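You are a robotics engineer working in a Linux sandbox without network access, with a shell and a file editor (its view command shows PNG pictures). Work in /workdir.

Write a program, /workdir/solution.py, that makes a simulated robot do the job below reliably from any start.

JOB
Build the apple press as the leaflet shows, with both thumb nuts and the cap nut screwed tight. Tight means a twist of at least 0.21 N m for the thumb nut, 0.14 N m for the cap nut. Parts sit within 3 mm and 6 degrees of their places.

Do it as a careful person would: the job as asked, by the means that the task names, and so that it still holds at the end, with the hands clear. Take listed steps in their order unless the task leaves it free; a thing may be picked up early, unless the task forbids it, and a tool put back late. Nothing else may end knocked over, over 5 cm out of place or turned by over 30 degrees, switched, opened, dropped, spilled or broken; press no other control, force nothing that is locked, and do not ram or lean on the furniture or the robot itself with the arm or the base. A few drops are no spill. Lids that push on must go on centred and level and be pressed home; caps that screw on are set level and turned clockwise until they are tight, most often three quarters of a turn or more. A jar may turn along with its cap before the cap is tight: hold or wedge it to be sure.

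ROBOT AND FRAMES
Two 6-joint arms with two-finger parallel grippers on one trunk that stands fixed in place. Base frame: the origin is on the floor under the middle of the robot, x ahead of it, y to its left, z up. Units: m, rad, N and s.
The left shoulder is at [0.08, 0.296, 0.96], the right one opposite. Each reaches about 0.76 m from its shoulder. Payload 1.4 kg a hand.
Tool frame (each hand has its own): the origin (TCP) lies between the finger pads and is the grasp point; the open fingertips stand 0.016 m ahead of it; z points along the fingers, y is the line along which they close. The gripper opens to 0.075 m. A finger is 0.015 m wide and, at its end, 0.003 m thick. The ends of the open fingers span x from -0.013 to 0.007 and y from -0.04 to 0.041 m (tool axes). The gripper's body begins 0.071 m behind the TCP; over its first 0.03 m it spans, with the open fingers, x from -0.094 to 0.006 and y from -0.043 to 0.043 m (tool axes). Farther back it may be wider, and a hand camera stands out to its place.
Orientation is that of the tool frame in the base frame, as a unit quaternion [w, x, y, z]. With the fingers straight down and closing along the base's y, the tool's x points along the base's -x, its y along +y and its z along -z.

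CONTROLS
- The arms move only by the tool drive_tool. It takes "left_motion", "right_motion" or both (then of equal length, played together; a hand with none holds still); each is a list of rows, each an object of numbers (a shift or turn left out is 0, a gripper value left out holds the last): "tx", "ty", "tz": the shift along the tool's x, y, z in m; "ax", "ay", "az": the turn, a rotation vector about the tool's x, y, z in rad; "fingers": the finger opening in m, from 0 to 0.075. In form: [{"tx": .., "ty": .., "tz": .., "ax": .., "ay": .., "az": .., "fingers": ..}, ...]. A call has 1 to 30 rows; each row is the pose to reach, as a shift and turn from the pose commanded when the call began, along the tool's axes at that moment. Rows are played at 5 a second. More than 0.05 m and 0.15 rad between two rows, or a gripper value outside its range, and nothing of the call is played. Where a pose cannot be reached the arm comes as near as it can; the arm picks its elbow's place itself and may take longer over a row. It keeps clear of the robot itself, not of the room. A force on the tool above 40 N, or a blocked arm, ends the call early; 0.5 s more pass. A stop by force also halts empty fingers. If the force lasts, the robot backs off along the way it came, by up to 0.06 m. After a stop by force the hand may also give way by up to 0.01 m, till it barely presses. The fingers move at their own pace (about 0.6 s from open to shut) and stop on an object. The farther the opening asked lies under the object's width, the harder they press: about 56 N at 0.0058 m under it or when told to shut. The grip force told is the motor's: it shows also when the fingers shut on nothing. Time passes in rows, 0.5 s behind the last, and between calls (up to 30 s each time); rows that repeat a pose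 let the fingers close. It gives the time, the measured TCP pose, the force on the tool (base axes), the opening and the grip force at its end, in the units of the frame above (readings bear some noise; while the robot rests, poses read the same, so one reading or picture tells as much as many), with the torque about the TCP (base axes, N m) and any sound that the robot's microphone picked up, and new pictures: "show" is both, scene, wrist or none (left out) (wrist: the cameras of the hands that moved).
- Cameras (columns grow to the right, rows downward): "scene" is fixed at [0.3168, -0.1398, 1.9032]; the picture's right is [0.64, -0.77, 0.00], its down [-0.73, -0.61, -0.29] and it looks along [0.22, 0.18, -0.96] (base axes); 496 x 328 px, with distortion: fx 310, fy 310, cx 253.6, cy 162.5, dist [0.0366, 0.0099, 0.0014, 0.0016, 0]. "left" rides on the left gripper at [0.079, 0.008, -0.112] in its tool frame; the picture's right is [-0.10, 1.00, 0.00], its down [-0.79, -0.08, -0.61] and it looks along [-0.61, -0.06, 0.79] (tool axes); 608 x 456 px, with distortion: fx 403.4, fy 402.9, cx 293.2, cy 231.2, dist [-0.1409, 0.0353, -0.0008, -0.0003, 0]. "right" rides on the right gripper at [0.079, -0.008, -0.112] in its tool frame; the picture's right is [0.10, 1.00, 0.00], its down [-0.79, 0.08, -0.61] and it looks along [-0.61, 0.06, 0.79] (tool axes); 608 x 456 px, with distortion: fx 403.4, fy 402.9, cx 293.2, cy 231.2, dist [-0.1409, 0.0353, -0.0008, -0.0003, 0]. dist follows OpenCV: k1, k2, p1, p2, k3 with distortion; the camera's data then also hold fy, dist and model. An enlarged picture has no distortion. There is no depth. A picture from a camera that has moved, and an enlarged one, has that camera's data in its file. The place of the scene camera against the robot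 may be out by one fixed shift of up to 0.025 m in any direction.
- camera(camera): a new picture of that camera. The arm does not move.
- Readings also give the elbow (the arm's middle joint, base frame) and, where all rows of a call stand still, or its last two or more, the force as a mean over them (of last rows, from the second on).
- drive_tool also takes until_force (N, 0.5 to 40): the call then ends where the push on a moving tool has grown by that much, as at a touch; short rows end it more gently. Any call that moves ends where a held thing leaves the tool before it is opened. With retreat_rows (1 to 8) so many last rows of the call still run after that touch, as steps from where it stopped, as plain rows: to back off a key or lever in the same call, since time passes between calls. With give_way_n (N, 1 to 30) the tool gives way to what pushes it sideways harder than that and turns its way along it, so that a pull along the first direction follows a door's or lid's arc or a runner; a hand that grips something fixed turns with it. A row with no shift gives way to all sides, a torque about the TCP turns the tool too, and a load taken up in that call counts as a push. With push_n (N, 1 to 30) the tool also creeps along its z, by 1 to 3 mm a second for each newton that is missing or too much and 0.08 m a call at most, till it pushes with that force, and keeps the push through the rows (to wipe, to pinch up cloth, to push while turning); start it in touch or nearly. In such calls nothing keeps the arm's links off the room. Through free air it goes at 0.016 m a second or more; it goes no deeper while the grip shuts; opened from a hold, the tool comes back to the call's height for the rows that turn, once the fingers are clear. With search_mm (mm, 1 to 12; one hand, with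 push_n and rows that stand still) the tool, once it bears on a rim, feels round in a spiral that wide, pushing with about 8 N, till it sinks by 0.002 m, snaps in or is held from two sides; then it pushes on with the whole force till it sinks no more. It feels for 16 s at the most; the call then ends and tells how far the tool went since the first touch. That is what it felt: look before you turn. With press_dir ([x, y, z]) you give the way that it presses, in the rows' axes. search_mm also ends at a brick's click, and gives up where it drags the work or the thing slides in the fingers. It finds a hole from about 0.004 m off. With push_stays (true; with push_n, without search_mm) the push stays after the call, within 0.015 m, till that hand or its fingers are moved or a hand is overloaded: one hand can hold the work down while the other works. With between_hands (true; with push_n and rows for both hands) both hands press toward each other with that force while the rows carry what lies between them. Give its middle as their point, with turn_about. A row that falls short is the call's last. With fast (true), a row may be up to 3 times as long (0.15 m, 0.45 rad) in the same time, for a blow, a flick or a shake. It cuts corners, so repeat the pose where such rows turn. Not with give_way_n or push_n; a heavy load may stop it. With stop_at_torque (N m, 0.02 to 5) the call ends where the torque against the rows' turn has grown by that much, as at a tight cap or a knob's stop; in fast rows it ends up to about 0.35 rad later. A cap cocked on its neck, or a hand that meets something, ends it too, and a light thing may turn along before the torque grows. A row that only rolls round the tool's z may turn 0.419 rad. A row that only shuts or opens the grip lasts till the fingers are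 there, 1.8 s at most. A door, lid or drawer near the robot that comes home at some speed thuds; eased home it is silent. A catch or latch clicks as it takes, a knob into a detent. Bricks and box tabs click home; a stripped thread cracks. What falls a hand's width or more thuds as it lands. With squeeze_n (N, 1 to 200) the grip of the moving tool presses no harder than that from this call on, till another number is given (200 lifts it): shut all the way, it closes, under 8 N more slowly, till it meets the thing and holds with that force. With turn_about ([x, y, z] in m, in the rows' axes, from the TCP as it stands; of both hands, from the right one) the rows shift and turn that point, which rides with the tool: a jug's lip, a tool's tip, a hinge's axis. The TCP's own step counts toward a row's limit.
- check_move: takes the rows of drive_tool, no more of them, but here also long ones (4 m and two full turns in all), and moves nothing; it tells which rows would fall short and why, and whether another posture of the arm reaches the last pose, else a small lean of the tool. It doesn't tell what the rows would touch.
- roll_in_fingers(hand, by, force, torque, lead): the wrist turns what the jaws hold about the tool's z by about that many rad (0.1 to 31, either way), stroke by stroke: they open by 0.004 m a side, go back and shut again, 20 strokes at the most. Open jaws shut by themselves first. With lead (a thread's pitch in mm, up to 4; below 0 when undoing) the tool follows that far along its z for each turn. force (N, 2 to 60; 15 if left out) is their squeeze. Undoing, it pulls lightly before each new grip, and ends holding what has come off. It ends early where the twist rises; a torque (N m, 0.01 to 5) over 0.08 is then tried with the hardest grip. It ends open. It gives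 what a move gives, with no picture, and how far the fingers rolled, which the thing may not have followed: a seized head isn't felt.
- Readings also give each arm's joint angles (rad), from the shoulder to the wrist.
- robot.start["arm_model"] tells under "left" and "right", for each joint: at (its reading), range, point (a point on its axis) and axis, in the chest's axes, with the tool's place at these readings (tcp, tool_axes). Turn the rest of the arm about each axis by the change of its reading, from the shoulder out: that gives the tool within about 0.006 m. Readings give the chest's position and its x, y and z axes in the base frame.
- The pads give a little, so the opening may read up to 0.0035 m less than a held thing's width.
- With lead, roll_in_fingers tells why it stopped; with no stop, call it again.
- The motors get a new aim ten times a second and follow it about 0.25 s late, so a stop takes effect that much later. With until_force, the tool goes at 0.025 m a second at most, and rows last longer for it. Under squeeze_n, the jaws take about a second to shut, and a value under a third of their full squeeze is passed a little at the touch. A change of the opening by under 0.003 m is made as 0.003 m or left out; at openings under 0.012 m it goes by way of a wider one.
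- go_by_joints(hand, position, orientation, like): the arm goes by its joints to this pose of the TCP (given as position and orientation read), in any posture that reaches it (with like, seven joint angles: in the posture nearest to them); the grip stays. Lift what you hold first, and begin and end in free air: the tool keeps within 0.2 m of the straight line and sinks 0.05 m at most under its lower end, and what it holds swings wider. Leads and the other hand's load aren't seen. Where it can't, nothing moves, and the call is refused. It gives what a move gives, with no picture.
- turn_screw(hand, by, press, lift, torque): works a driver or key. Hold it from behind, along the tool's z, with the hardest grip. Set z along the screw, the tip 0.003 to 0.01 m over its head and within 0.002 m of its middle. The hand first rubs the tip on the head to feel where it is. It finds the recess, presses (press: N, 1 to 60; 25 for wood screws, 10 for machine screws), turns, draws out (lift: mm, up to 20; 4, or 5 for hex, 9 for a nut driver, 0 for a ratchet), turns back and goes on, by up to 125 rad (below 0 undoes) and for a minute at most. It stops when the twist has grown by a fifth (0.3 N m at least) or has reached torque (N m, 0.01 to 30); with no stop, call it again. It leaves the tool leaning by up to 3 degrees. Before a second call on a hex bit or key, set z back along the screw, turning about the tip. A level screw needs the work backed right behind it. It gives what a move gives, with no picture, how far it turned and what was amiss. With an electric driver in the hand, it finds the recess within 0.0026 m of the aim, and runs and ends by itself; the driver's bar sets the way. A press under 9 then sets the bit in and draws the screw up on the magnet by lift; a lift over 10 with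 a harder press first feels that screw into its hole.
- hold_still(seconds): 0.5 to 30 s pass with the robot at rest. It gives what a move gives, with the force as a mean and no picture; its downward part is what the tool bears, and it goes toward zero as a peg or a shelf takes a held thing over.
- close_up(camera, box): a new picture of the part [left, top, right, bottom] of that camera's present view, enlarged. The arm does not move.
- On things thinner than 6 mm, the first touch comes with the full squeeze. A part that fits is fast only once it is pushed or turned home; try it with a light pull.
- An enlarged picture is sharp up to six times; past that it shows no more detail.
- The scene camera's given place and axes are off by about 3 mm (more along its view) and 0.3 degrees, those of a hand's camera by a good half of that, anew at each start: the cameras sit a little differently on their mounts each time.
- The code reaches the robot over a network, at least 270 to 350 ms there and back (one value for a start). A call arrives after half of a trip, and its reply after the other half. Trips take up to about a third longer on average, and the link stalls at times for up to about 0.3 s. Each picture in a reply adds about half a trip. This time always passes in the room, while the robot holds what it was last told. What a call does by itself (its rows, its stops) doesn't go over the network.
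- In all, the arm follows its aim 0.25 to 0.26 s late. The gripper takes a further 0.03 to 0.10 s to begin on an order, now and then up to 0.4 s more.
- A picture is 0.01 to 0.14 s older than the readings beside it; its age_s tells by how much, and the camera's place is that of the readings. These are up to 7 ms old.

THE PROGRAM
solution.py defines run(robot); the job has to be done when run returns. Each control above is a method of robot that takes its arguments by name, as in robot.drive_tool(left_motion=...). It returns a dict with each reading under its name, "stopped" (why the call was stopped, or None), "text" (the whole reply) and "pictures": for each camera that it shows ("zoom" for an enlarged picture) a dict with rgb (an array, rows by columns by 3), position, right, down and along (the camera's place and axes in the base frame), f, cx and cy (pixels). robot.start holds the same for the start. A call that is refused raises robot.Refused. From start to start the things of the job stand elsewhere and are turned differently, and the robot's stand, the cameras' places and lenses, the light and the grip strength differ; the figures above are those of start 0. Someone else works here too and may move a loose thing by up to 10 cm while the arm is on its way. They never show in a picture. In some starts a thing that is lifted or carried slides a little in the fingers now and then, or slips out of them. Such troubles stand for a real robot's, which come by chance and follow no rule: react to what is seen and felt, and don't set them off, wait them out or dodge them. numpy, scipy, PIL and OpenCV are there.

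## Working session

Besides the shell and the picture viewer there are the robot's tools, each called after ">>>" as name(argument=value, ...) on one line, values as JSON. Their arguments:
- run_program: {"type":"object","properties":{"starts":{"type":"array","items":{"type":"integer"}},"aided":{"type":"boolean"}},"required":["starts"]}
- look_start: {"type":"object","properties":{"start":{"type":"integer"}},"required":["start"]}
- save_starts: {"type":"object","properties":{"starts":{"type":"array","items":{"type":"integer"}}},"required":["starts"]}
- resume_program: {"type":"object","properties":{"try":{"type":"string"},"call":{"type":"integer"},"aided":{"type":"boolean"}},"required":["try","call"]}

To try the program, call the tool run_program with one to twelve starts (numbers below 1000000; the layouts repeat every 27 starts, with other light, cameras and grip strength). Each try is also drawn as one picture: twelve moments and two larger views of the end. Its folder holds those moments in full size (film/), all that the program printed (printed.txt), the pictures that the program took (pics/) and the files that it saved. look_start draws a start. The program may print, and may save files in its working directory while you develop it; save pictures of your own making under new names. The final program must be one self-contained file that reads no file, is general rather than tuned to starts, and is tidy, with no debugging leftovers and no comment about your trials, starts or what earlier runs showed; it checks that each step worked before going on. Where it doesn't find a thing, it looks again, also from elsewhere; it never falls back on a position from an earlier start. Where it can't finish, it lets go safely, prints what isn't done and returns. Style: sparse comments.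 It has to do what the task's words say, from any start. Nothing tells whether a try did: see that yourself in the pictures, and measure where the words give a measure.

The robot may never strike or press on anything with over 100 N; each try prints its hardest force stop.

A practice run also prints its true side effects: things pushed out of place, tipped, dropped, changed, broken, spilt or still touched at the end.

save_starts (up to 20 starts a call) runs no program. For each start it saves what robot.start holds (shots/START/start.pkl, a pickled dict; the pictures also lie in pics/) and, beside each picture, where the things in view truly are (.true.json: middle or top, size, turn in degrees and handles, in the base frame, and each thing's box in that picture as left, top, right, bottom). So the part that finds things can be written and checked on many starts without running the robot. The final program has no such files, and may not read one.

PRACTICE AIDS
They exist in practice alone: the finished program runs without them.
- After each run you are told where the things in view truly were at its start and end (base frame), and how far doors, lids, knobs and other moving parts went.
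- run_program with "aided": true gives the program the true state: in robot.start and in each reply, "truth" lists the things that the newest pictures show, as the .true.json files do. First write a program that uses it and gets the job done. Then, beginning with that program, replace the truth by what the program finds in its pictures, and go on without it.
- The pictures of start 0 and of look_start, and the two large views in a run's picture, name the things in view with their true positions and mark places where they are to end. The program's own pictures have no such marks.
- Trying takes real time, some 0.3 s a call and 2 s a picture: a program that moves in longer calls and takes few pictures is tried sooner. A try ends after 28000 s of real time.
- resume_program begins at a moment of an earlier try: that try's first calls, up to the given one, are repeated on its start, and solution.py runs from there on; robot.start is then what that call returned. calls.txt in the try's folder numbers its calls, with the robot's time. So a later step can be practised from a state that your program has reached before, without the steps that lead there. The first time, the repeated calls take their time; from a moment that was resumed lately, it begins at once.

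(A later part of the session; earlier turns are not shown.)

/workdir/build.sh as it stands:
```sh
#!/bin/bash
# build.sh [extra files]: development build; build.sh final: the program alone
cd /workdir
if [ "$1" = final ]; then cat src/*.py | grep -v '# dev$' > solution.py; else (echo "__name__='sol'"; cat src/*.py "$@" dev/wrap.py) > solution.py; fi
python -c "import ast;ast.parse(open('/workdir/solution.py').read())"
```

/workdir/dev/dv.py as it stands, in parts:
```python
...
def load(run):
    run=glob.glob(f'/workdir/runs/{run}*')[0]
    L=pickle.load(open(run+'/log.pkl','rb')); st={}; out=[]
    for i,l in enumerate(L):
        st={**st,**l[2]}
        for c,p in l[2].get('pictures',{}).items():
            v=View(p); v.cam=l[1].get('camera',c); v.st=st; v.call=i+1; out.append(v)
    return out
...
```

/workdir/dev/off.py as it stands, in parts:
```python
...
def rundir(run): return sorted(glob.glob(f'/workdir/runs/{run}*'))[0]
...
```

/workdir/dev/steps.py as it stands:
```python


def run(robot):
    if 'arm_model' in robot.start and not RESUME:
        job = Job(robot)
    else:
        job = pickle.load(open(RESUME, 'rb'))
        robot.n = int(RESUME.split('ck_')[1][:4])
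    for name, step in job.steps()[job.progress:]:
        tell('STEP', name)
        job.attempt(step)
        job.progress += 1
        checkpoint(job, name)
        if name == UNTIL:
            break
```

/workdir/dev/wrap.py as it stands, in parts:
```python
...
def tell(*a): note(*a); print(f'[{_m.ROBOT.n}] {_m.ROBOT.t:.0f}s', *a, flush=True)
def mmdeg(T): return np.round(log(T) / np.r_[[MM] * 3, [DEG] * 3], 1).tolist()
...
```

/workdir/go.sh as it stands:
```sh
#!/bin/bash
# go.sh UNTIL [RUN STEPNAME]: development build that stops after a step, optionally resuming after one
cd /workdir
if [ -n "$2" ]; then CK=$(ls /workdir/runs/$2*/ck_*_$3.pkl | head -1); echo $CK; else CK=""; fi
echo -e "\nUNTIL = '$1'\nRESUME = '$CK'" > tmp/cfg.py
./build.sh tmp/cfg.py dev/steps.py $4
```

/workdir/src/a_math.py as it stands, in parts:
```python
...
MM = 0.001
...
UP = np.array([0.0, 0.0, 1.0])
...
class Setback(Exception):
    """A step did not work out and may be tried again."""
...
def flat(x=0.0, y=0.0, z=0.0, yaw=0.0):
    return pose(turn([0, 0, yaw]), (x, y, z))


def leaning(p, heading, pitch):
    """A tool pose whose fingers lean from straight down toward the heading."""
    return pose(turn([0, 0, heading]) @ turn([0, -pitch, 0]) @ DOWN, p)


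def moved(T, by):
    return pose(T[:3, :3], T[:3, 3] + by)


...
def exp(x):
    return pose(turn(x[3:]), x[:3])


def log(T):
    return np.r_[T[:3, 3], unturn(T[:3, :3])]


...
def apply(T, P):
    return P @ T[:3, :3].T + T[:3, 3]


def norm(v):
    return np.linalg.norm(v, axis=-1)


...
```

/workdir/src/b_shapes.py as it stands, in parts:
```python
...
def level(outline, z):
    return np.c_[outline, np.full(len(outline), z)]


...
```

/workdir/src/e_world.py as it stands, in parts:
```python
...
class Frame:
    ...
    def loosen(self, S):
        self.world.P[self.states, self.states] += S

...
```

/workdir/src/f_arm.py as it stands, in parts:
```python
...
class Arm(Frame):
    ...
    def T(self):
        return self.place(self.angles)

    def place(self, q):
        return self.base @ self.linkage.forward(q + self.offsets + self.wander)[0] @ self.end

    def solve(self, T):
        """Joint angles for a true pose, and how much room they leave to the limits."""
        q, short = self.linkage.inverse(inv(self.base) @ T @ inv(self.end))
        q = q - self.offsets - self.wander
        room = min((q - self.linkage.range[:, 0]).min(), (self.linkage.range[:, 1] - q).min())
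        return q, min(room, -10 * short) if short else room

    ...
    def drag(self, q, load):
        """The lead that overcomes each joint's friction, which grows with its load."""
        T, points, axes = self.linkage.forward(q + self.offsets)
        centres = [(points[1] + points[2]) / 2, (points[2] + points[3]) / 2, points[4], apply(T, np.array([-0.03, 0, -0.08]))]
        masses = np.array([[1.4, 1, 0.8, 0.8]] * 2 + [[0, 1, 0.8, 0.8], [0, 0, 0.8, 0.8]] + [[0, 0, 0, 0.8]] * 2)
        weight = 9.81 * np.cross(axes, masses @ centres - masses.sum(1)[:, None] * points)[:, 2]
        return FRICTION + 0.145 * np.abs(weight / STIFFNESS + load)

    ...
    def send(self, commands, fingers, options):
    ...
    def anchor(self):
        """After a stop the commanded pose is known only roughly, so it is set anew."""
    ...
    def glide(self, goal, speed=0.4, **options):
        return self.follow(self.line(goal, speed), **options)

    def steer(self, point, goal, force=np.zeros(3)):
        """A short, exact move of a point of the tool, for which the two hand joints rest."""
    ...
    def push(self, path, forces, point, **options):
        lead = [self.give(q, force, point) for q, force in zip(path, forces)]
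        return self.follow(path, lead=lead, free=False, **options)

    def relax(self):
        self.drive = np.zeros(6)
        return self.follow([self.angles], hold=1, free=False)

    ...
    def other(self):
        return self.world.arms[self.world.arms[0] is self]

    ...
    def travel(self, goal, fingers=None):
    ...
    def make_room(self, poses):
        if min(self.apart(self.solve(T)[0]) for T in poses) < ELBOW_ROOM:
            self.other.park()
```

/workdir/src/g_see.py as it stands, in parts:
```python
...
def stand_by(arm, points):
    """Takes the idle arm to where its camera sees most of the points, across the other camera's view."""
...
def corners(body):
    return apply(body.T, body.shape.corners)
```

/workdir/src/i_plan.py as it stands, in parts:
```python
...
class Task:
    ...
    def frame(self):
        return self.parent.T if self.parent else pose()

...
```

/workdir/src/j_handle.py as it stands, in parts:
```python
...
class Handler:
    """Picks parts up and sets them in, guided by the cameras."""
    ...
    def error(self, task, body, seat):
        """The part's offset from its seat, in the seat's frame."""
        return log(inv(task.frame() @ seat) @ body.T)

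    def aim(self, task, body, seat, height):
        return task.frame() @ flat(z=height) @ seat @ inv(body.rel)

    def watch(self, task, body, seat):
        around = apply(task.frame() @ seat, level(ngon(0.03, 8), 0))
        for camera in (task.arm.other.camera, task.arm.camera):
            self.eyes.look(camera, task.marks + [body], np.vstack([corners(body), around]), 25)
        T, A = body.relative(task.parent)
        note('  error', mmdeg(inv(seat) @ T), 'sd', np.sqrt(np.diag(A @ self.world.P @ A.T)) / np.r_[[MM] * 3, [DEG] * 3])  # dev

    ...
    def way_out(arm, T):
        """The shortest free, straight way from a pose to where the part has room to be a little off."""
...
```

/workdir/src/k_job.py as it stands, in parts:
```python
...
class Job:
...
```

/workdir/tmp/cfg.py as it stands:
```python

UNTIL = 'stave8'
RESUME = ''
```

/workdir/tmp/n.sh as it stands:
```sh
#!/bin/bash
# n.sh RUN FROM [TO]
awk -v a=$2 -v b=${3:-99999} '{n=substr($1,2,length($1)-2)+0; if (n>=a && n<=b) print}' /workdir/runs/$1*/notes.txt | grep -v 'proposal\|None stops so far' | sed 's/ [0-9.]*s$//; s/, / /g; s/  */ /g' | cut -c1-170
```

```bash
cd /workdir && cat > tmp/mv2.py <<'EOF'
import sys
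exec(open('/workdir/dev/off.py').read())
L, M = pickle.load(open(rundir(sys.argv[1]) + '/log.pkl', 'rb'))
lo, hi = int(sys.argv[2]), int(sys.argv[3])
f = lambda v: ' '.join(f'{x:5.0f}' for x in v * 1e3)
for m in M:
    if lo <= m['n'] <= hi and m['held']:
        print(m['n'], 'F' if m['free'] else 'P', len(m['path']), 'want', f((m['path'][-1] - m['q0'])[:5]), '| got', f((m['ang'] - m['q0'])[:5]), '| lag', f((m['cmd'] - m['q'])[:5]), '| drv', m['drive'][:4].round(1))
EOF
python tmp/mv2.py 024_start3 240 352
```

```text
242 F 4 want    15     1    42   -43    10 | got    13     1    50   -46    13 | lag     8    23     5   -10    10 | drv [ 1.  1.  1. -1.]
245 F 3 want     6    11     5   -16     0 | got     7    11     5   -17     0 | lag     6    24    12   -12    -2 | drv [ 1.  1.  1. -1.]
248 P 4 want    -3     4    28   -32     0 | got    -2     4    10    -8    -2 | lag    -6    31    34   -31     7 | drv [-1.  1.  1. -1.]
251 F 5 want   -16   -11   -67    69    -4 | got   -13   -17   -60    64    -2 | lag    -8   -27   -28    14   -17 | drv [-1. -1. -1.  1.]
252 F 4 want     2     5    38   -42    -0 | got     1     6    41   -45    -0 | lag     5    22     9    -9   -15 | drv [ 0.7  1.   1.  -1. ]
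255 F 3 want     4     5    13   -18     0 | got     5     7     9   -13     0 | lag     6    21    15   -18     0 | drv [ 1.  1.  1. -1.]
258 P 4 want    -4     7    20   -27     0 | got    -3     0    16   -12    -2 | lag    -6    38    20   -22     7 | drv [-1.  1.  1. -1.]
261 F 5 want   -13    -9   -70    70     3 | got   -13   -11   -76    75     5 | lag    -6   -31   -16     4    12 | drv [-1. -1. -1.  1.]
262 F 4 want     5     1    52   -52    -1 | got     7    -6    56   -56     1 | lag     6   -15     7    -9     3 | drv [ 1.  -0.6  1.  -1. ]
265 F 4 want     3     2    39   -40     0 | got     5     0    39   -37     0 | lag     5     7    11   -16    -2 | drv [ 1.   0.4  1.  -1. ]
268 P 4 want    -4     9    19   -28     0 | got    -2     2    12    -8     0 | lag    -7    37    23   -26     4 | drv [-1.  1.  1. -1.]
271 F 5 want   -14     7  -101    95    -0 | got   -13    10  -107    98    -0 | lag    -6    20   -15     6    -3 | drv [-1.  1. -1.  1.]
272 F 4 want     5    -4    52   -49     1 | got     4    -2    45   -43     0 | lag     7   -35    18   -19    10 | drv [ 1. -1.  1. -1.]
275 F 4 want     3     6    26   -32     0 | got     2     2    36   -31     0 | lag     7    27     1   -15    -0 | drv [ 1.  1.  1. -1.]
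278 P 3 want    -2    16     0   -17     0 | got    -0     5     0    -1     0 | lag    -3    41    15   -24     4 | drv [-0.5  1.   1.  -1. ]
281 F 5 want   -13    -6   -77    73    -0 | got   -12    -5   -87    78     0 | lag    -7   -33   -10     4    -1 | drv [-1. -1. -1.  1.]
282 F 4 want     4    -2    55   -51     1 | got     6    -7    63   -55     3 | lag     5   -27     3   -10    10 | drv [ 1. -1.  1. -1.]
285 F 4 want     3    11    17   -28     0 | got     3    12    15   -25     0 | lag     6    21    12   -16    -1 | drv [ 1.  1.  1. -1.]
288 P 4 want    -4     2    29   -30     0 | got    -4    15    24   -32     2 | lag    -5    17    19    -6     1 | drv [-1.  1.  1. -1.]
289 P 6 want    -0    -8    55   -56    -3 | got    -2    -5    54   -54    -2 | lag    -4     5    31     8     5 | drv [-1. -1.  1. -1.]
290 P 1 want     0     0     0     0     0 | got     0    -1     0    -1     0 | lag     1    -2    -4    -2     0 | drv [0. 0. 0. 0.]
299 F 5 want    -0   -56   -64   120    -0 | got     1   -56   -59   116     2 | lag     5   -24   -22    13    10 | drv [ 0.9 -1.  -1.   1. ]
301 F 13 want   579   543 -1042   850   424 | got   582   549 -1045   850   425 | lag     4    18   -16     6    17 | drv [ 1.  1. -1.  1.]
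305 F 5 want    10    75   -72    -4    -6 | got    10    73   -66    -3   -12 | lag     7    25   -23   -10    -7 | drv [ 1.  1. -1. -1.]
308 F 4 want     3    20    -7   -12     0 | got     2    21    -6    -6     0 | lag     7    22   -20   -15     1 | drv [ 1.  1. -1. -1.]
311 P 3 want     1    19    -8   -12     0 | got     1    10    -8     1     0 | lag     6    41   -13   -22    -4 | drv [ 1.  1. -1. -1.]
314 F 5 want    -7   -35   -24    27     4 | got    -7   -37   -25    21     3 | lag    -5   -32   -18    12    19 | drv [-1. -1. -1.  1.]
315 F 4 want     6    -1    48   -37     2 | got     6    -7    47   -32     0 | lag     6   -26    10   -15    19 | drv [ 1. -1.  1. -1.]
318 F 4 want     5     9    29   -38     0 | got     3    11    27   -33     0 | lag     8    20    11   -15     3 | drv [ 1.  1.  1. -1.]
321 P 3 want     2     9    13   -21     0 | got     2     3     4    -6     1 | lag     6    36    23   -25    -5 | drv [ 1.  1.  1. -1.]
324 F 5 want   -10    -3   -84    76    -3 | got    -9    -2   -93    81    -5 | lag    -6   -35    -9     2   -11 | drv [-1. -1. -1.  1.]
325 F 4 want     4    -4    56   -48     3 | got     3    -3    48   -45     3 | lag     8   -34    18   -15    18 | drv [ 1. -1.  1. -1.]
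328 F 4 want     6    -3    46   -43     0 | got     6    -4    37   -38     1 | lag     6   -32    21   -17     1 | drv [ 1. -1.  1. -1.]
331 P 5 want     1    -5    57   -51     0 | got     1   -20    64   -45     0 | lag     6    -9    10   -17    -3 | drv [ 1. -1.  1. -1.]
334 F 6 want   -12    37  -150   120    -2 | got    -9    32  -136   108    -2 | lag    -8    28   -31    18   -13 | drv [-1.  1. -1.  1.]
335 F 3 want     3     3    33   -31     1 | got     1     9    32   -26    -1 | lag     6    18    14   -18    -0 | drv [ 0.8  1.   1.  -1. ]
338 F 3 want     7    16   -10    -6     0 | got    10    31   -35     2     0 | lag     3     9     6   -20     2 | drv [ 1.  1. -1. -1.]
341 P 3 want    -3   -15    54   -39     0 | got     0   -17    40   -33     0 | lag   -10   -21    31   -19    -3 | drv [-1. -1.  1. -1.]
344 F 5 want   -14    -7   -72    76     1 | got   -15    -8   -73    71     0 | lag    -5   -32   -18    11    18 | drv [-1. -1. -1.  1.]
345 F 4 want     6    -1    48   -38     2 | got     8    -7    49   -37     3 | lag     4   -26    12   -16    16 | drv [ 1. -1.  1. -1.]
348 F 4 want     5     1    45   -46     0 | got     5    -3    59   -56     0 | lag     6   -11    -2    -5     1 | drv [ 1.  -0.4  1.  -1. ]
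351 P 3 want     0     8    15   -23     0 | got     0     8    26   -33     0 | lag     6    29     4    -2    -3 | drv [ 1.  1.  1. -1.]
352 P 5 want    -1    12    26   -33     1 | got     0    13    28   -32     1 | lag     1    51    27    -6   -12 | drv [ 0.6  1.   1.  -1. ]
```

```bash
cd /workdir && cat > tmp/x2.py <<'EOF'
def trace(arm, point, goals, force):
    ways = np.array([[1, 0, 0, 0, 0, 0], [0, 1, 0, -1, 0, 0], [0, 0, 1, -1, 0, 0]], float)
    q, path = arm.angles, []
    for goal in goals:
        for _ in range(2):
            at = apply(arm.place(q), point)
            J = np.array([apply(arm.place(q + 1e-4 * way), point) - at for way in ways]).T / 1e-4
            q = q + np.linalg.solve(J, goal - at) @ ways
        path.append(q)
    arm.drive[4:] = 0
    return arm.push(path, np.broadcast_to(force, (len(path), 3)), point)

def enter(self, task, body, seat):
    arm = task.arm
    arm.make_room([self.aim(task, body, seat, height) for height in (task.release, task.entry + 0.05)])
    hover = self.aim(task, body, seat, task.entry + 0.02)
    arm.travel(moved(hover, self.way_out(arm, hover)))
    mouth = task.frame() @ flat(z=task.entry) @ seat
    rim = level(1.1 * body.shape.corners[body.shape.corners[:, 2] < 1.5 * MM, :2], MM)
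    stand_by(arm.other, np.vstack([apply(mouth, rim), apply(mouth, rim + 0.012 * UP), apply(body.T, rim)]))
    body.loosen(4 * arm.slide); self.watch(task, body, seat)
    def look():
        body.loosen(arm.slide)
        self.eyes.look(arm.other.camera, task.marks + [body], np.vstack([corners(body), apply(mouth, rim)]), 25)
        return mmdeg(exp(self.error(task, body, seat)))
    for trial in range(TRIALS):
        a = trial // len(METHODS) * 2.2 + 0.3; off = np.array([np.cos(a), np.sin(a), 0]) * 3.2 * MM
        arm.anchor()
        arm.glide(moved(self.aim(task, body, seat, task.entry + 0.008), off), 0.3)
        arm.steer(body.rel[:3, 3], (task.frame() @ seat)[:3, 3] + off + (task.entry - 0.002) * UP, -1.5 * UP)
        before = look(); method = METHODS[trial % len(METHODS)]; t = self.eyes.robot.t; extra = ''
        if before[2] < 17: tell('already in', before)
        else:
            p = body.rel[:3, 3]; at = body.T[:3, 3]; goal = (task.frame() @ seat)[:3, 3] * [1, 1, 0] + at[2] * UP
            if method[0] == 'search':
                r = arm.send([arm.command] * 3, None, dict(push_n=method[1], search_mm=method[2], press_dir=(-UP @ arm.T[:3, :3]).tolist()))
                extra = r['text'].split('\n')[-1][:200]; arm.command = arm.q.copy(); arm.adrift = True
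            elif method[0] == 'drag':
                way = (goal - at) / norm(goal - at)
                trace(arm, p, np.linspace(at, goal + method[2] * MM * way, 9)[1:], -method[1] * UP)
            elif method[0] == 'circle':
                a0 = np.arctan2(*(goal - at)[1::-1]); k = np.arange(1, 17)
                r = method[2] * MM * np.minimum(np.minimum(k / 3, 1), (16 - k) / 4)
                trace(arm, p, goal + r[:, None] * np.c_[np.cos(a0 + (k - 3) * 0.7), np.sin(a0 + (k - 3) * 0.7), 0 * k], -method[1] * UP)
            after = look(); tell(method, before, '->', after, 'IN' if after[2] < 18 else 'out', f'{self.eyes.robot.t - t:.0f}s', extra)
        arm.glide(moved(arm.T, (task.entry + 0.018 - self.error(task, body, seat)[2]) * UP), 0.3)
        look()
    raise Setback('done')
Handler.enter = enter
METHODS = [('search', 6, 5), ('drag', 3, 4), ('circle', 3, 4)]; TRIALS = 18
EOF
./go.sh stave7 024_start3 stave6 tmp/x2.py
```

```text
/workdir/runs/024_start3/ck_0233_stave6.pkl
```

>>> resume_program(try="024_start3", call=233, aided=true)

```text
start 3: the program crashed; ended at 755 s after 135 calls; force stops 0; side effects: ap stave5 is still touched; picture: runs/025_start3/film.png
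truly, at the start (base frame, m): press stand middle [0.612, 0.012, 0.846], turned -94.0 degrees; socket ring middle [0.707, -0.209, 0.75], turned -93.0 degrees; oak stave middle [0.428, 0.347, 0.805], turned -91.0 degrees; oak stave middle [0.498, 0.346, 0.805], turned -91.0 degrees; oak stave middle [0.427, 0.297, 0.805], turned -91.0 degrees; oak stave middle [0.497, 0.296, 0.805], turned -91.0 degrees; oak stave middle [0.496, 0.246, 0.805], turned -91.0 degrees; oak stave middle [0.426, 0.247, 0.805], turned -91.0 degrees; oak stave middle [0.425, 0.197, 0.805], turned -91.0 degrees; oak stave middle [0.495, 0.196, 0.805], turned -91.0 degrees; basket hoop middle [0.715, -0.399, 0.753], turned -78.0 degrees; pressing plate middle [0.42, -0.14, 0.774], turned -97.0 degrees; press beam middle [0.612, 0.325, 0.808], turned -92.0 degrees; hand wheel middle [0.438, -0.34, 0.747], turned -70.0 degrees; thumb nut middle [0.568, -0.198, 0.748], turned -73.0 degrees; thumb nut middle [0.553, -0.286, 0.748], turned -76.0 degrees
truly, at the end (base frame, m): press stand middle [0.502, 0.012, 0.846], turned -89.0 degrees; socket ring middle [0.513, 0.013, 0.79], turned -90.0 degrees; oak stave middle [0.513, 0.069, 0.835], turned -90.0 degrees; oak stave middle [0.57, 0.013, 0.835], turned -179.0 degrees; oak stave middle [0.427, 0.297, 0.805], turned -91.0 degrees; oak stave middle [0.553, 0.053, 0.835], turned -134.0 degrees; oak stave middle [0.514, -0.044, 0.835], turned -90.0 degrees; oak stave middle [0.456, 0.013, 0.874], turned -179.0 degrees; oak stave middle [0.473, -0.028, 0.835], turned -135.0 degrees; oak stave middle [0.554, -0.027, 0.835], turned -44.0 degrees; basket hoop middle [0.715, -0.399, 0.753], turned -78.0 degrees; pressing plate middle [0.42,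 -0.14, 0.774], turned -97.0 degrees; press beam middle [0.612, 0.325, 0.808], turned -92.0 degrees; hand wheel middle [0.438, -0.34, 0.747], turned -70.0 degrees; thumb nut middle [0.568, -0.198, 0.748], turned -73.0 degrees; thumb nut middle [0.553, -0.286, 0.748], turned -76.0 degrees
.5, -0.6, -0.1] -> [1.9, 0.3, 20.6, -0.6, -1.0, 0.1] out 4s 
[302] 606s ('circle', 3, 4) [2.7, 1.4, 19.1, -0.5, -0.3, -0.2] -> [1.8, 0.2, 20.0, -0.9, -0.2, -0.2] out 5s 
[309] 625s ('search', 6, 5) [0.2, -3.7, 18.9, -0.4, -0.5, -0.1] -> [-1.1, -0.7, -0.5, -0.6, -1.4, 0.6] IN 11s stopped in row 3 (left hand): it sank and bears again, or is held from two sides; the commanded pose is now the measured one
[317] 638s ('drag', 3, 4) [-1.6, -3.0, 18.5, -0.4, 0.1, -0.2] -> [-1.1, -2.4, 18.7, -1.1, 0.2, -0.7] out 4s 
[324] 652s ('circle', 3, 4) [-0.3, -5.3, 18.6, -0.2, 0.2, 0.6] -> [-1.0, -3.5, 18.7, -1.1, 0.7, -0.1] out 5s 
[331] 678s ('search', 6, 5) [5.2, -3.6, 19.0, -0.2, -0.4, -0.2] -> [2.0, -1.4, 19.7, 0.7, 3.3, -0.2] out 18s chest axes: [[1.0, 0.0, 0.0001], [0.0, 1.0, 0.0], [-0.0001, 0.0, 1.0]]
[339] 691s ('drag', 3, 4) [6.4, -1.4, 20.0, -0.2, -0.5, 0.1] -> [5.9, -1.1, 20.0, -0.4, -2.2, 0.4] out 4s 
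[346] 704s ('circle', 3, 4) [5.2, -2.3, 19.8, 0.1, -0.1, -0.4] -> [3.1, -1.0, 20.0, -0.1, -0.4, -0.5] out 5s 
[353] 730s ('search', 6, 5) [2.3, 1.6, 19.6, -0.5, -0.8, -0.2] -> [-0.7, 7.4, 18.7, 1.2, 0.7, 0.3] out 18s chest axes: [[1.0, 0.0, 0.0002], [0.0, 1.0, -0.0001], [-0.0002, 0.0001, 1.0]]
[359] 738s already in [0.6, 0.5, 11.1, -0.5, -0.7, -0.3]
[366] 752s ('circle', 3, 4) [2.2, 2.8, 19.7, -0.3, -0.6, -0.2] -> [1.6, 0.2, 9.5, -0.4, -0.9, -0.2] IN 5s 
Traceback (most recent call last):
  File "solution.py", line 1948, in run
    _run(_m.ROBOT)
    ~~~~^^^^^^^^^^
  File "solution.py", line 1830, in run
    job.attempt(step)
    ~~~~~~~~~~~^^^^^^
  File "solution.py", line 1777, in attempt
    return step()
  File "solution.py", line 1793, in fit_stave
    self.handler.fit(StaveTask(self.left, [stave for stave in staves if stave not in placed], stave_grips(), ring,
    ~~~~~~~~~~~~~~~~^^^^^^^^^^^^^^^^^^^^^^^^^^^^^^^^^^^^^^^^^^^^^^^^^^^^^^^^^^^^^^^^^^^^^^^^^^^^^^^^^^^^^^^^^^^^^^
  File "solution.py", line 1659, in fit
    self.enter(task, body, seat)
    ~~~~~~~~~~^^^^^^^^^^^^^^^^^^
  File "solution.py", line 1882, in enter
    raise Setback('done')
sol.Setback: done
```

```bash
cd /workdir && grep -v '^ \|Traceback' runs/025_start3/printed.txt | sed 's/, / /g' | cut -c1-200; python tmp/mv2.py 025_start3 290 325
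```

```text
[233] 0s STEP stave7
[244] 478s already in [-0.9 -1.5 11.7 -0.4 -1.1 -0.1]
[251] 490s ('drag' 3 4) [0.1 -3.1 19.7 -0.6 -0.5 0.0] -> [-0.7 -0.6 9.3 -1.6 -0.7 -0.3] IN 4s 
[258] 503s ('circle' 3 4) [-0.1 -2.8 18.6 -0.4 -0.6 -0.5] -> [-1.6 -2.2 8.4 -1.1 -0.5 -0.5] IN 5s 
[265] 530s ('search' 6 5) [6.6 -3.8 18.9 -0.5 -1.0 -0.0] -> [4.7 -0.8 19.3 -0.7 1.1 0.9] out 18s chest axes: [[1.0 0.0 0.0002] [0.0 1.0 -0.0001] [-0.0002 0.0001 1.0]]
[273] 542s ('drag' 3 4) [7.2 -3.4 20.1 0.2 -1.1 -0.2] -> [6.4 -3.0 20.0 -0.5 -2.7 -0.0] out 4s 
[280] 556s ('circle' 3 4) [4.1 -2.4 20.3 -0.6 0.1 -0.3] -> [3.8 -0.3 18.9 -0.8 -0.4 -0.3] out 5s 
[287] 581s ('search' 6 5) [3.2 2.9 20.0 -0.5 -0.4 0.1] -> [2.4 6.1 19.3 -0.3 0.7 1.6] out 18s chest axes: [[1.0 0.0 0.0002] [0.0 1.0 -0.0001] [-0.0002 0.0001 1.0]]
[295] 593s ('drag' 3 4) [3.2 1.5 20.4 -0.5 -0.6 -0.1] -> [1.9 0.3 20.6 -0.6 -1.0 0.1] out 4s 
[302] 606s ('circle' 3 4) [2.7 1.4 19.1 -0.5 -0.3 -0.2] -> [1.8 0.2 20.0 -0.9 -0.2 -0.2] out 5s 
[309] 625s ('search' 6 5) [0.2 -3.7 18.9 -0.4 -0.5 -0.1] -> [-1.1 -0.7 -0.5 -0.6 -1.4 0.6] IN 11s stopped in row 3 (left hand): it sank and bears again or is held from two sides; the commanded pose is
[317] 638s ('drag' 3 4) [-1.6 -3.0 18.5 -0.4 0.1 -0.2] -> [-1.1 -2.4 18.7 -1.1 0.2 -0.7] out 4s 
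[324] 652s ('circle' 3 4) [-0.3 -5.3 18.6 -0.2 0.2 0.6] -> [-1.0 -3.5 18.7 -1.1 0.7 -0.1] out 5s 
[331] 678s ('search' 6 5) [5.2 -3.6 19.0 -0.2 -0.4 -0.2] -> [2.0 -1.4 19.7 0.7 3.3 -0.2] out 18s chest axes: [[1.0 0.0 0.0001] [0.0 1.0 0.0] [-0.0001 0.0 1.0]]
[339] 691s ('drag' 3 4) [6.4 -1.4 20.0 -0.2 -0.5 0.1] -> [5.9 -1.1 20.0 -0.4 -2.2 0.4] out 4s 
[346] 704s ('circle' 3 4) [5.2 -2.3 19.8 0.1 -0.1 -0.4] -> [3.1 -1.0 20.0 -0.1 -0.4 -0.5] out 5s 
[353] 730s ('search' 6 5) [2.3 1.6 19.6 -0.5 -0.8 -0.2] -> [-0.7 7.4 18.7 1.2 0.7 0.3] out 18s chest axes: [[1.0 0.0 0.0002] [0.0 1.0 -0.0001] [-0.0002 0.0001 1.0]]
[359] 738s already in [0.6 0.5 11.1 -0.5 -0.7 -0.3]
[366] 752s ('circle' 3 4) [2.2 2.8 19.7 -0.3 -0.6 -0.2] -> [1.6 0.2 9.5 -0.4 -0.9 -0.2] IN 5s 
sol.Setback: done
291 F 4 want   -17    37   -28    24   -31 | got   -14    39   -36    30   -30 | lag    -8    21   -16     8   -18 | drv [-1.  1. -1.  1.]
292 P 4 want    -3     1    42   -43     0 | got    -5     2    29   -19    -6 | lag    -3    29    32   -34    10 | drv [-1.  1.  1. -1.]
294 P 8 want   -13    18   -31    13     0 | got    -7    14   -26    21    -7 | lag   -11    41   -16    13    17 | drv [-1.  1. -1.  1.]
296 F 4 want    -0    -2   -65    67    -0 | got    -3     2   -72    74    -4 | lag    -3   -17   -16     5     2 | drv [-1.  -0.2 -1.   1. ]
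298 F 5 want     9   -28    84   -87    13 | got     9   -25    77   -78    13 | lag     8   -37    22   -25    13 | drv [ 1. -1.  1. -1.]
299 P 4 want     1     8    28   -36     0 | got     2     4    29   -25     0 | lag     6    34    20   -22     1 | drv [ 1.  1.  1. -1.]
301 P 16 want    -5     6   -11     4     0 | got     0    10   -17    13    -1 | lag     8    34    -3    11    11 | drv [ 0.9  1.  -1.   1. ]
303 F 4 want    -0    -2   -67    69    -0 | got     0    -0   -75    72    -2 | lag     4   -25   -14     8     1 | drv [ 0.8 -0.6 -1.   1. ]
305 F 4 want   -14   -13    66   -60    -3 | got   -12   -10    58   -56     0 | lag    -8   -39    24   -21   -20 | drv [-1. -1.  1. -1.]
306 P 4 want    -1     1    38   -39     0 | got    -1    -1    36   -27    -0 | lag    -6     5    23   -23     5 | drv [-1. -0.  1. -1.]
310 F 6 want    -1   -10  -134   145    -0 | got    -0   -15  -134   145    -2 | lag     0   -31   -21    12    -0 | drv [-0.4 -1.  -1.   1. ]
313 F 6 want    -0   -30   116   -96     5 | got    -1   -35   124  -100     8 | lag     0   -31     8   -14     9 | drv [-0.5 -1.   1.  -1. ]
314 P 4 want     2     8    23   -31     0 | got     0     4    24   -25     0 | lag    11    34    20   -18     4 | drv [ 1.  1.  1. -1.]
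316 P 8 want    15     5    -9     4     0 | got     8     7   -13    11    16 | lag    14    36    -4    14    -8 | drv [ 1.  1. -1.  1.]
318 F 5 want    -0    -4   -69    73    -0 | got     2    -4   -71    73     0 | lag     3   -35   -19    11    -3 | drv [ 0.8 -1.  -1.   1. ]
320 F 4 want   -11   -10    63   -65   -15 | got   -11   -15    69   -69   -14 | lag    -6   -30    10   -14   -18 | drv [-1. -1.  1. -1.]
321 P 4 want     0     4    34   -39     0 | got    -1    -1    43   -33     0 | lag    -5    38    12   -16     4 | drv [-1.  1.  1. -1.]
323 P 16 want    10    14   -24    10     0 | got     7     2   -14     8    10 | lag     2    -5    15    -3    -3 | drv [ 0.2 -1.   1.  -1. ]
325 F 5 want    -0    -5   -67    72    -0 | got     0     4   -87    86     0 | lag     0   -42    -1    -2    -4 | drv [ 0. -1. -1.  1.]
```

```bash
cd /workdir && cat > tmp/x1.py <<'EOF'
def run(robot):
    job = Job(robot); arm = job.left
    A = leaning((0.5, 0.15, 0.93), -0.3, 0.55)
    arm.glide(A, 0.6)
    for j, step in ((3, 0.003), (2, 0.003), (1, 0.003), (0, 0.0015)):
        arm.relax()
        for sign in (1, -1):
            q0 = arm.q.copy(); c = arm.command.copy(); drag = arm.drag(q0, 0); out = []; others = 0
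            c[j] = q0[j] + sign * 0.5 * drag[j]
            for k in range(16):
                c[j] += sign * step
                arm.send([c.copy()], None, {})
                out.append(f'{(arm.q[j] - q0[j]) * 1e3:.1f}({(c[j] - arm.q[j]) * 1e3:.0f})')
            print(j, sign, f'drag {drag[j] * 1e3:.0f}', *out, 'others', ((arm.q - q0) * 1e3).round(1), robot.t, flush=True)
EOF
./build.sh tmp/x1.py
```

```text
(no output)
```

>>> run_program(starts=[0], aided=true)

```text
start 0: the program ran to its end; ended at 142 s after 133 calls; force stops 0; side effects: none; picture: runs/026_start0/film.png
truly, at the start (base frame, m): press stand middle [0.566, 0.017, 0.846], turned -90.0 degrees; socket ring middle [0.656, -0.206, 0.75], turned -86.0 degrees; oak stave middle [0.45, 0.342, 0.805], turned -102.0 degrees; oak stave middle [0.518, 0.328, 0.805], turned -102.0 degrees; oak stave middle [0.44, 0.293, 0.805], turned -102.0 degrees; oak stave middle [0.508, 0.279, 0.805], turned -102.0 degrees; oak stave middle [0.498, 0.23, 0.805], turned -102.0 degrees; oak stave middle [0.43, 0.244, 0.805], turned -102.0 degrees; oak stave middle [0.42, 0.195, 0.805], turned -102.0 degrees; oak stave middle [0.488, 0.181, 0.805], turned -102.0 degrees; basket hoop middle [0.729, -0.4, 0.753], turned -85.0 degrees; pressing plate middle [0.449, -0.183, 0.774], turned -94.0 degrees; press beam middle [0.665, 0.283, 0.808], turned -116.0 degrees; hand wheel middle [0.438, -0.387, 0.747], turned -75.0 degrees; thumb nut middle [0.431, -0.091, 0.748], turned -86.0 degrees; thumb nut middle [0.533, -0.271, 0.748], turned -58.0 degrees
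truly, at the end (base frame, m): press stand middle [0.566, 0.017, 0.846], turned -90.0 degrees; socket ring middle [0.656, -0.206, 0.75], turned -86.0 degrees; oak stave middle [0.45, 0.342, 0.805], turned -102.0 degrees; oak stave middle [0.518, 0.328, 0.805], turned -102.0 degrees; oak stave middle [0.44, 0.293, 0.805], turned -102.0 degrees; oak stave middle [0.508, 0.279, 0.805], turned -102.0 degrees; oak stave middle [0.498, 0.23, 0.805], turned -102.0 degrees; oak stave middle [0.43, 0.244, 0.805], turned -102.0 degrees; oak stave middle [0.42, 0.195, 0.805], turned -102.0 degrees; oak stave middle [0.488, 0.181, 0.805], turned -102.0 degrees; basket hoop middle [0.729, -0.4, 0.753], turned -85.0 degrees; pressing plate middle [0.449, -0.183, 0.774], turned -94.0 degrees; press beam middle [0.665, 0.283, 0.808], turned -116.0 degrees; hand wheel middle [0.438, -0.387, 0.747], turned -75.0 degrees; thumb nut middle [0.431, -0.091, 0.748], turned -86.0 degrees; thumb nut middle [0.533, -0.271, 0.748], turned -58.0 degrees
3 1 drag 20 2.8(10) 2.7(13) 2.5(16) 2.9(19) 8.9(16) 7.9(20) 8.3(23) 21.3(13) 21.0(16) 21.2(19) 29.2(14) 29.6(16) 31.9(17) 33.6(18) 33.8(21) 38.5(19) others [ 2.6  0.8  0.1 38.5 -0.1  0.2] 21.6
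3 -1 drag 19 1.7(-14) -3.9(-11) -7.9(-10) -7.7(-14) -9.2(-15) -10.5(-17) -11.1(-19) -18.2(-15) -20.2(-16) -23.6(-16) -23.1(-19) -23.5(-22) -33.3(-15) -38.7(-13) -38.0(-16) -37.7(-20) others [ -1.5   0.5  -2.6 -37.7   0.1  -1.4] 38.4
2 1 drag 18 0.5(11) 2.0(13) 5.5(12) 9.8(11) 15.9(8) 16.4(11) 21.7(8) 26.2(7) 27.6(8) 26.8(12) 27.0(15) 35.7(9) 38.2(10) 43.3(8) 48.8(5) 48.9(8) others [ 0.6  0.2 48.9 -0.4  0.6  3.1] 56.6
2 -1 drag 18 0.1(-12) -0.4(-14) -3.9(-14) -4.9(-16) -5.6(-18) -12.9(-14) -11.7(-18) -15.6(-17) -22.3(-14) -20.8(-18) -27.5(-14) -29.2(-16) -29.7(-18) -32.3(-19) -34.1(-20) -39.4(-17) others [ -1.5  -1.4 -39.4   1.    0.2  -1.4] 73.4
1 1 drag 22 2.2(12) 2.5(15) 3.4(17) 3.8(19) 3.1(23) 5.6(24) 14.4(18) 14.7(20) 14.6(23) 14.6(27) 25.1(19) 25.2(22) 25.5(25) 25.5(28) 36.1(20) 38.0(21) others [ 0.2 38.   4.  -4.1 -0.5  0.2] 91.2
1 -1 drag 23 -2.7(-12) -2.3(-15) -2.6(-18) -2.6(-21) -4.6(-22) -4.7(-25) -7.1(-25) -7.2(-28) -9.7(-29) -13.8(-27) -19.5(-25) -19.7(-28) -24.4(-26) -24.5(-29) -30.4(-26) -30.5(-29) others [ -0.1 -30.5  -4.9   6.    0.6  -1.8] 107.7
0 1 drag 6 2.1(2) 2.8(3) 3.3(4) 3.1(6) 3.4(7) 3.8(8) 4.3(9) 8.0(7) 8.4(8) 10.0(8) 10.8(8) 13.2(8) 13.6(9) 13.9(10) 17.1(8) 17.3(9) others [17.3  0.2 -2.4  1.4 -0.6  2.8] 125.5
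0 -1 drag 6 -4.6(0) -4.6(-1) -6.4(-1) -6.6(-2) -6.9(-3) -7.2(-5) -7.8(-5) -7.1(-8) -9.4(-7) -10.5(-7) -13.0(-6) -13.6(-7) -14.5(-8) -16.8(-7) -17.6(-8) -19.5(-7) others [-19.5   0.2   0.1  -1.5   0.3  -2.9] 142.3
```

```bash
cd /workdir && tmp/n.sh 024_start0 107 118; python tmp/mv.py 024_start0 108 113; python tmp/ov.py 024_start0 100,111,112,114 2 1.2
```

```text
[107] 220s closed 13.0 of 14.0 56.0
[109] 229s stand by 0.31 [np.float64(1.64) np.float64(1.53) np.float64(1.4) np.float64(1.34)]
[111] 232s see right f628 stand: n=474 q=0.74 s=3.2 ok [4.1 1.2 -0.7 -0.2 -0.1 -0.4]
[111] 232s see right f628 ring: n=434 q=0.82 s=2.5 ok [-0.4 -0.2 0.0 -0.1 -0.2 -0.1]
[111] 232s see right f628 stave: n=159 q=0.64 s=1.6 ok [-0.8 -7.6 -0.9 -2.5 0.3 1.4]
[112] 232s see left f527 stand: n=268 q=0.42 s=3.5 BAD [2.0 3.1 2.1 0.6 -0.2 -0.1]
[112] 232s see left f527 ring: n=175 q=0.62 s=5.3 ok [-0.6 -4.6 3.5 -0.8 -0.4 -0.4]
[112] 232s see left f527 stave: n=229 q=0.66 s=2.0 ok [1.8 0.8 -0.6 -0.0 -1.0 -0.6]
[112] 232s error [-8.9 -14.0 44.0 -2.3 0.2 1.7] sd [0.299 0.252 0.241 0.13 0.112 0.19 ]
[114] 236s see right f698 stand: n=485 q=0.46 s=2.2 BAD [0.4 0.2 0.0 0.0 0.0 0.0]
[114] 236s see right f698 ring: n=502 q=0.60 s=1.9 ok [-0.3 -0.1 -0.2 0.0 0.1 -0.0]
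[114] 236s see right f698 stave: n=125 q=0.83 s=4.9 ok [3.6 -0.6 -4.8 0.9 -1.4 0.7]
[115] 236s see left f528 stand: n=217 q=0.78 s=5.9 ok [-2.2 2.3 -0.3 -0.1 0.1 0.4]
[115] 236s see left f528 ring: n=153 q=0.67 s=2.2 ok [-0.4 0.3 -0.2 0.0 0.1 -0.1]
[115] 236s see left f528 stave: n=237 q=0.79 s=3.2 ok [-1.0 0.3 -0.3 0.0 0.6 -0.8]
[115] 236s error [0.1 -1.2 30.6 1.0 0.6 -0.4] sd [0.22 0.228 0.207 0.12 0.091 0.167]
[116] 240s crept to 22.8 0.0 [1.9 -1.1 16.7 0.9 0.1 -0.4] [7.1 0.6 2.0]
[117] 240s see right f783 stand: n=413 q=0.40 s=5.8 BAD [-1.4 -0.4 0.3 0.0 0.1 0.1]
[117] 240s see right f783 ring: n=232 q=0.50 s=5.2 BAD [0.3 1.1 -0.1 0.0 -0.0 0.1]
[117] 240s see right f783 stave: n=82 q=0.76 s=4.0 ok [-0.4 -2.0 -0.1 -0.0 -0.0 0.2]
[118] 240s see left f531 stand: n=205 q=0.73 s=3.9 ok [-0.8 0.0 -0.8 -0.1 -0.0 -0.0]
[118] 240s see left f531 ring: n=178 q=0.80 s=2.7 ok [-0.5 0.2 -0.2 0.0 0.1 0.1]
[118] 240s see left f531 stave: n=238 q=0.78 s=0.7 ok [-0.0 0.0 0.0 -0.0 0.0 -0.0]
[118] 240s error [0.8 -2.4 16.7 0.8 0.2 -0.6] sd [0.183 0.26 0.22 0.097 0.075 0.137]
108 left stave free rows 5 dp [-1.8  0.1 -3.3]
    move [ -0. -98. -40. 138.  -0.  -0.]  miss [-0.2  4.7  0.4  7.3 -0.6 -2.9]  cmd-q [ -7.5 -24.9 -25.7  19.7 -11.3  -7.9]
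    drive [-1. -1. -1.  1. -1. -1.]  fr [1495.5 1023.7  967.7  863.7 1002.8  929.8]  bias [ 101.4  -88.1 -447.4  251.4  -53.4 -147.8] q [-0.03  0.18  2.38 -0.44  1.35 -0.12]
109 left stave free rows 24 dp [ 1.5 -4.2 12.6]
    move [  311.   937. -1867.  1529.  -721. -1017.]  miss [  2.2 -36.9  37.3 -43.4 -16.   19.8]  cmd-q [  6.6  61.9 -63.4  32.6  30.  -11.9]
    drive [ 1.  1. -1. -1.  1.  1.]  fr [1427.5 1023.7  967.7  863.7 1002.8  929.8]  bias [  33.4  -88.1 -447.4  251.4  -53.4 -147.8] q [ 0.29  1.08  0.55  1.04  0.61 -1.11]
110 right None free rows 9 dp [ 0.9 -6.9 -0.3]
    move [-408.  553. -848.  650. -657. -921.]  miss [ 26.  -43.3  65.7 -61.4  63.1  81.7]  cmd-q [ -4.5  21.  -22.   18.7 -14.4 -10.9]
    drive [-1.  1. -1.  1. -1. -1.]  fr [ 931.   974.4 1003.8  960.5 1095.3 1119. ]  bias [ 105.4 -100.1 -254.4  115.4   42.5   24.6] q [-0.93  0.58  1.45  0.63  0.96 -0.84]
113 left stave free rows 7 dp [ 1.2 -0.2  4.8]
    move [   7.  -50.  168. -115.  -46.  -12.]  miss [ 0.4 -7.1 -4.2  0.8  2.6 -5.2]  cmd-q [  7.6 -28.2  11.8 -12.1 -24.8  -5.6]
    drive [ 1. -1.  1. -1. -1. -1.]  fr [1418.4  987.4  994.8  869.8 1037.1  929.8]  bias [  24.2  -51.8 -420.3  245.2  -87.7 -147.8] q [ 0.29  1.06  0.68  0.94  0.59 -1.14]
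```

```bash
cd /workdir; ls; wc -l src/*.py; cat go.sh build.sh; cat dev/steps.py
```

```text
bak
build.sh
dev
go.sh
pics
runs
shots
solution.py
src
start0
tmp
  112 src/a_math.py
  154 src/b_shapes.py
  147 src/c_parts.py
  167 src/d_vision.py
  117 src/e_world.py
  398 src/f_arm.py
   90 src/g_see.py
  135 src/h_find.py
  194 src/i_plan.py
  164 src/j_handle.py
  137 src/k_job.py
 1815 total
#!/bin/bash
# go.sh UNTIL [RUN STEPNAME]: development build that stops after a step, optionally resuming after one
cd /workdir
if [ -n "$2" ]; then CK=$(ls /workdir/runs/$2*/ck_*_$3.pkl | head -1); echo $CK; else CK=""; fi
echo -e "\nUNTIL = '$1'\nRESUME = '$CK'" > tmp/cfg.py
./build.sh tmp/cfg.py dev/steps.py $4
#!/bin/bash
# build.sh [extra files]: development build; build.sh final: the program alone
cd /workdir
if [ "$1" = final ]; then cat src/*.py | grep -v '# dev$' > solution.py; else (echo "__name__='sol'"; cat src/*.py "$@" dev/wrap.py) > solution.py; fi
python -c "import ast;ast.parse(open('/workdir/solution.py').read())"


def run(robot):
    if 'arm_model' in robot.start and not RESUME:
        job = Job(robot)
    else:
        job = pickle.load(open(RESUME, 'rb'))
        robot.n = int(RESUME.split('ck_')[1][:4])
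    for name, step in job.steps()[job.progress:]:
        tell('STEP', name)
        job.attempt(step)
        job.progress += 1
        checkpoint(job, name)
        if name == UNTIL:
            break
```

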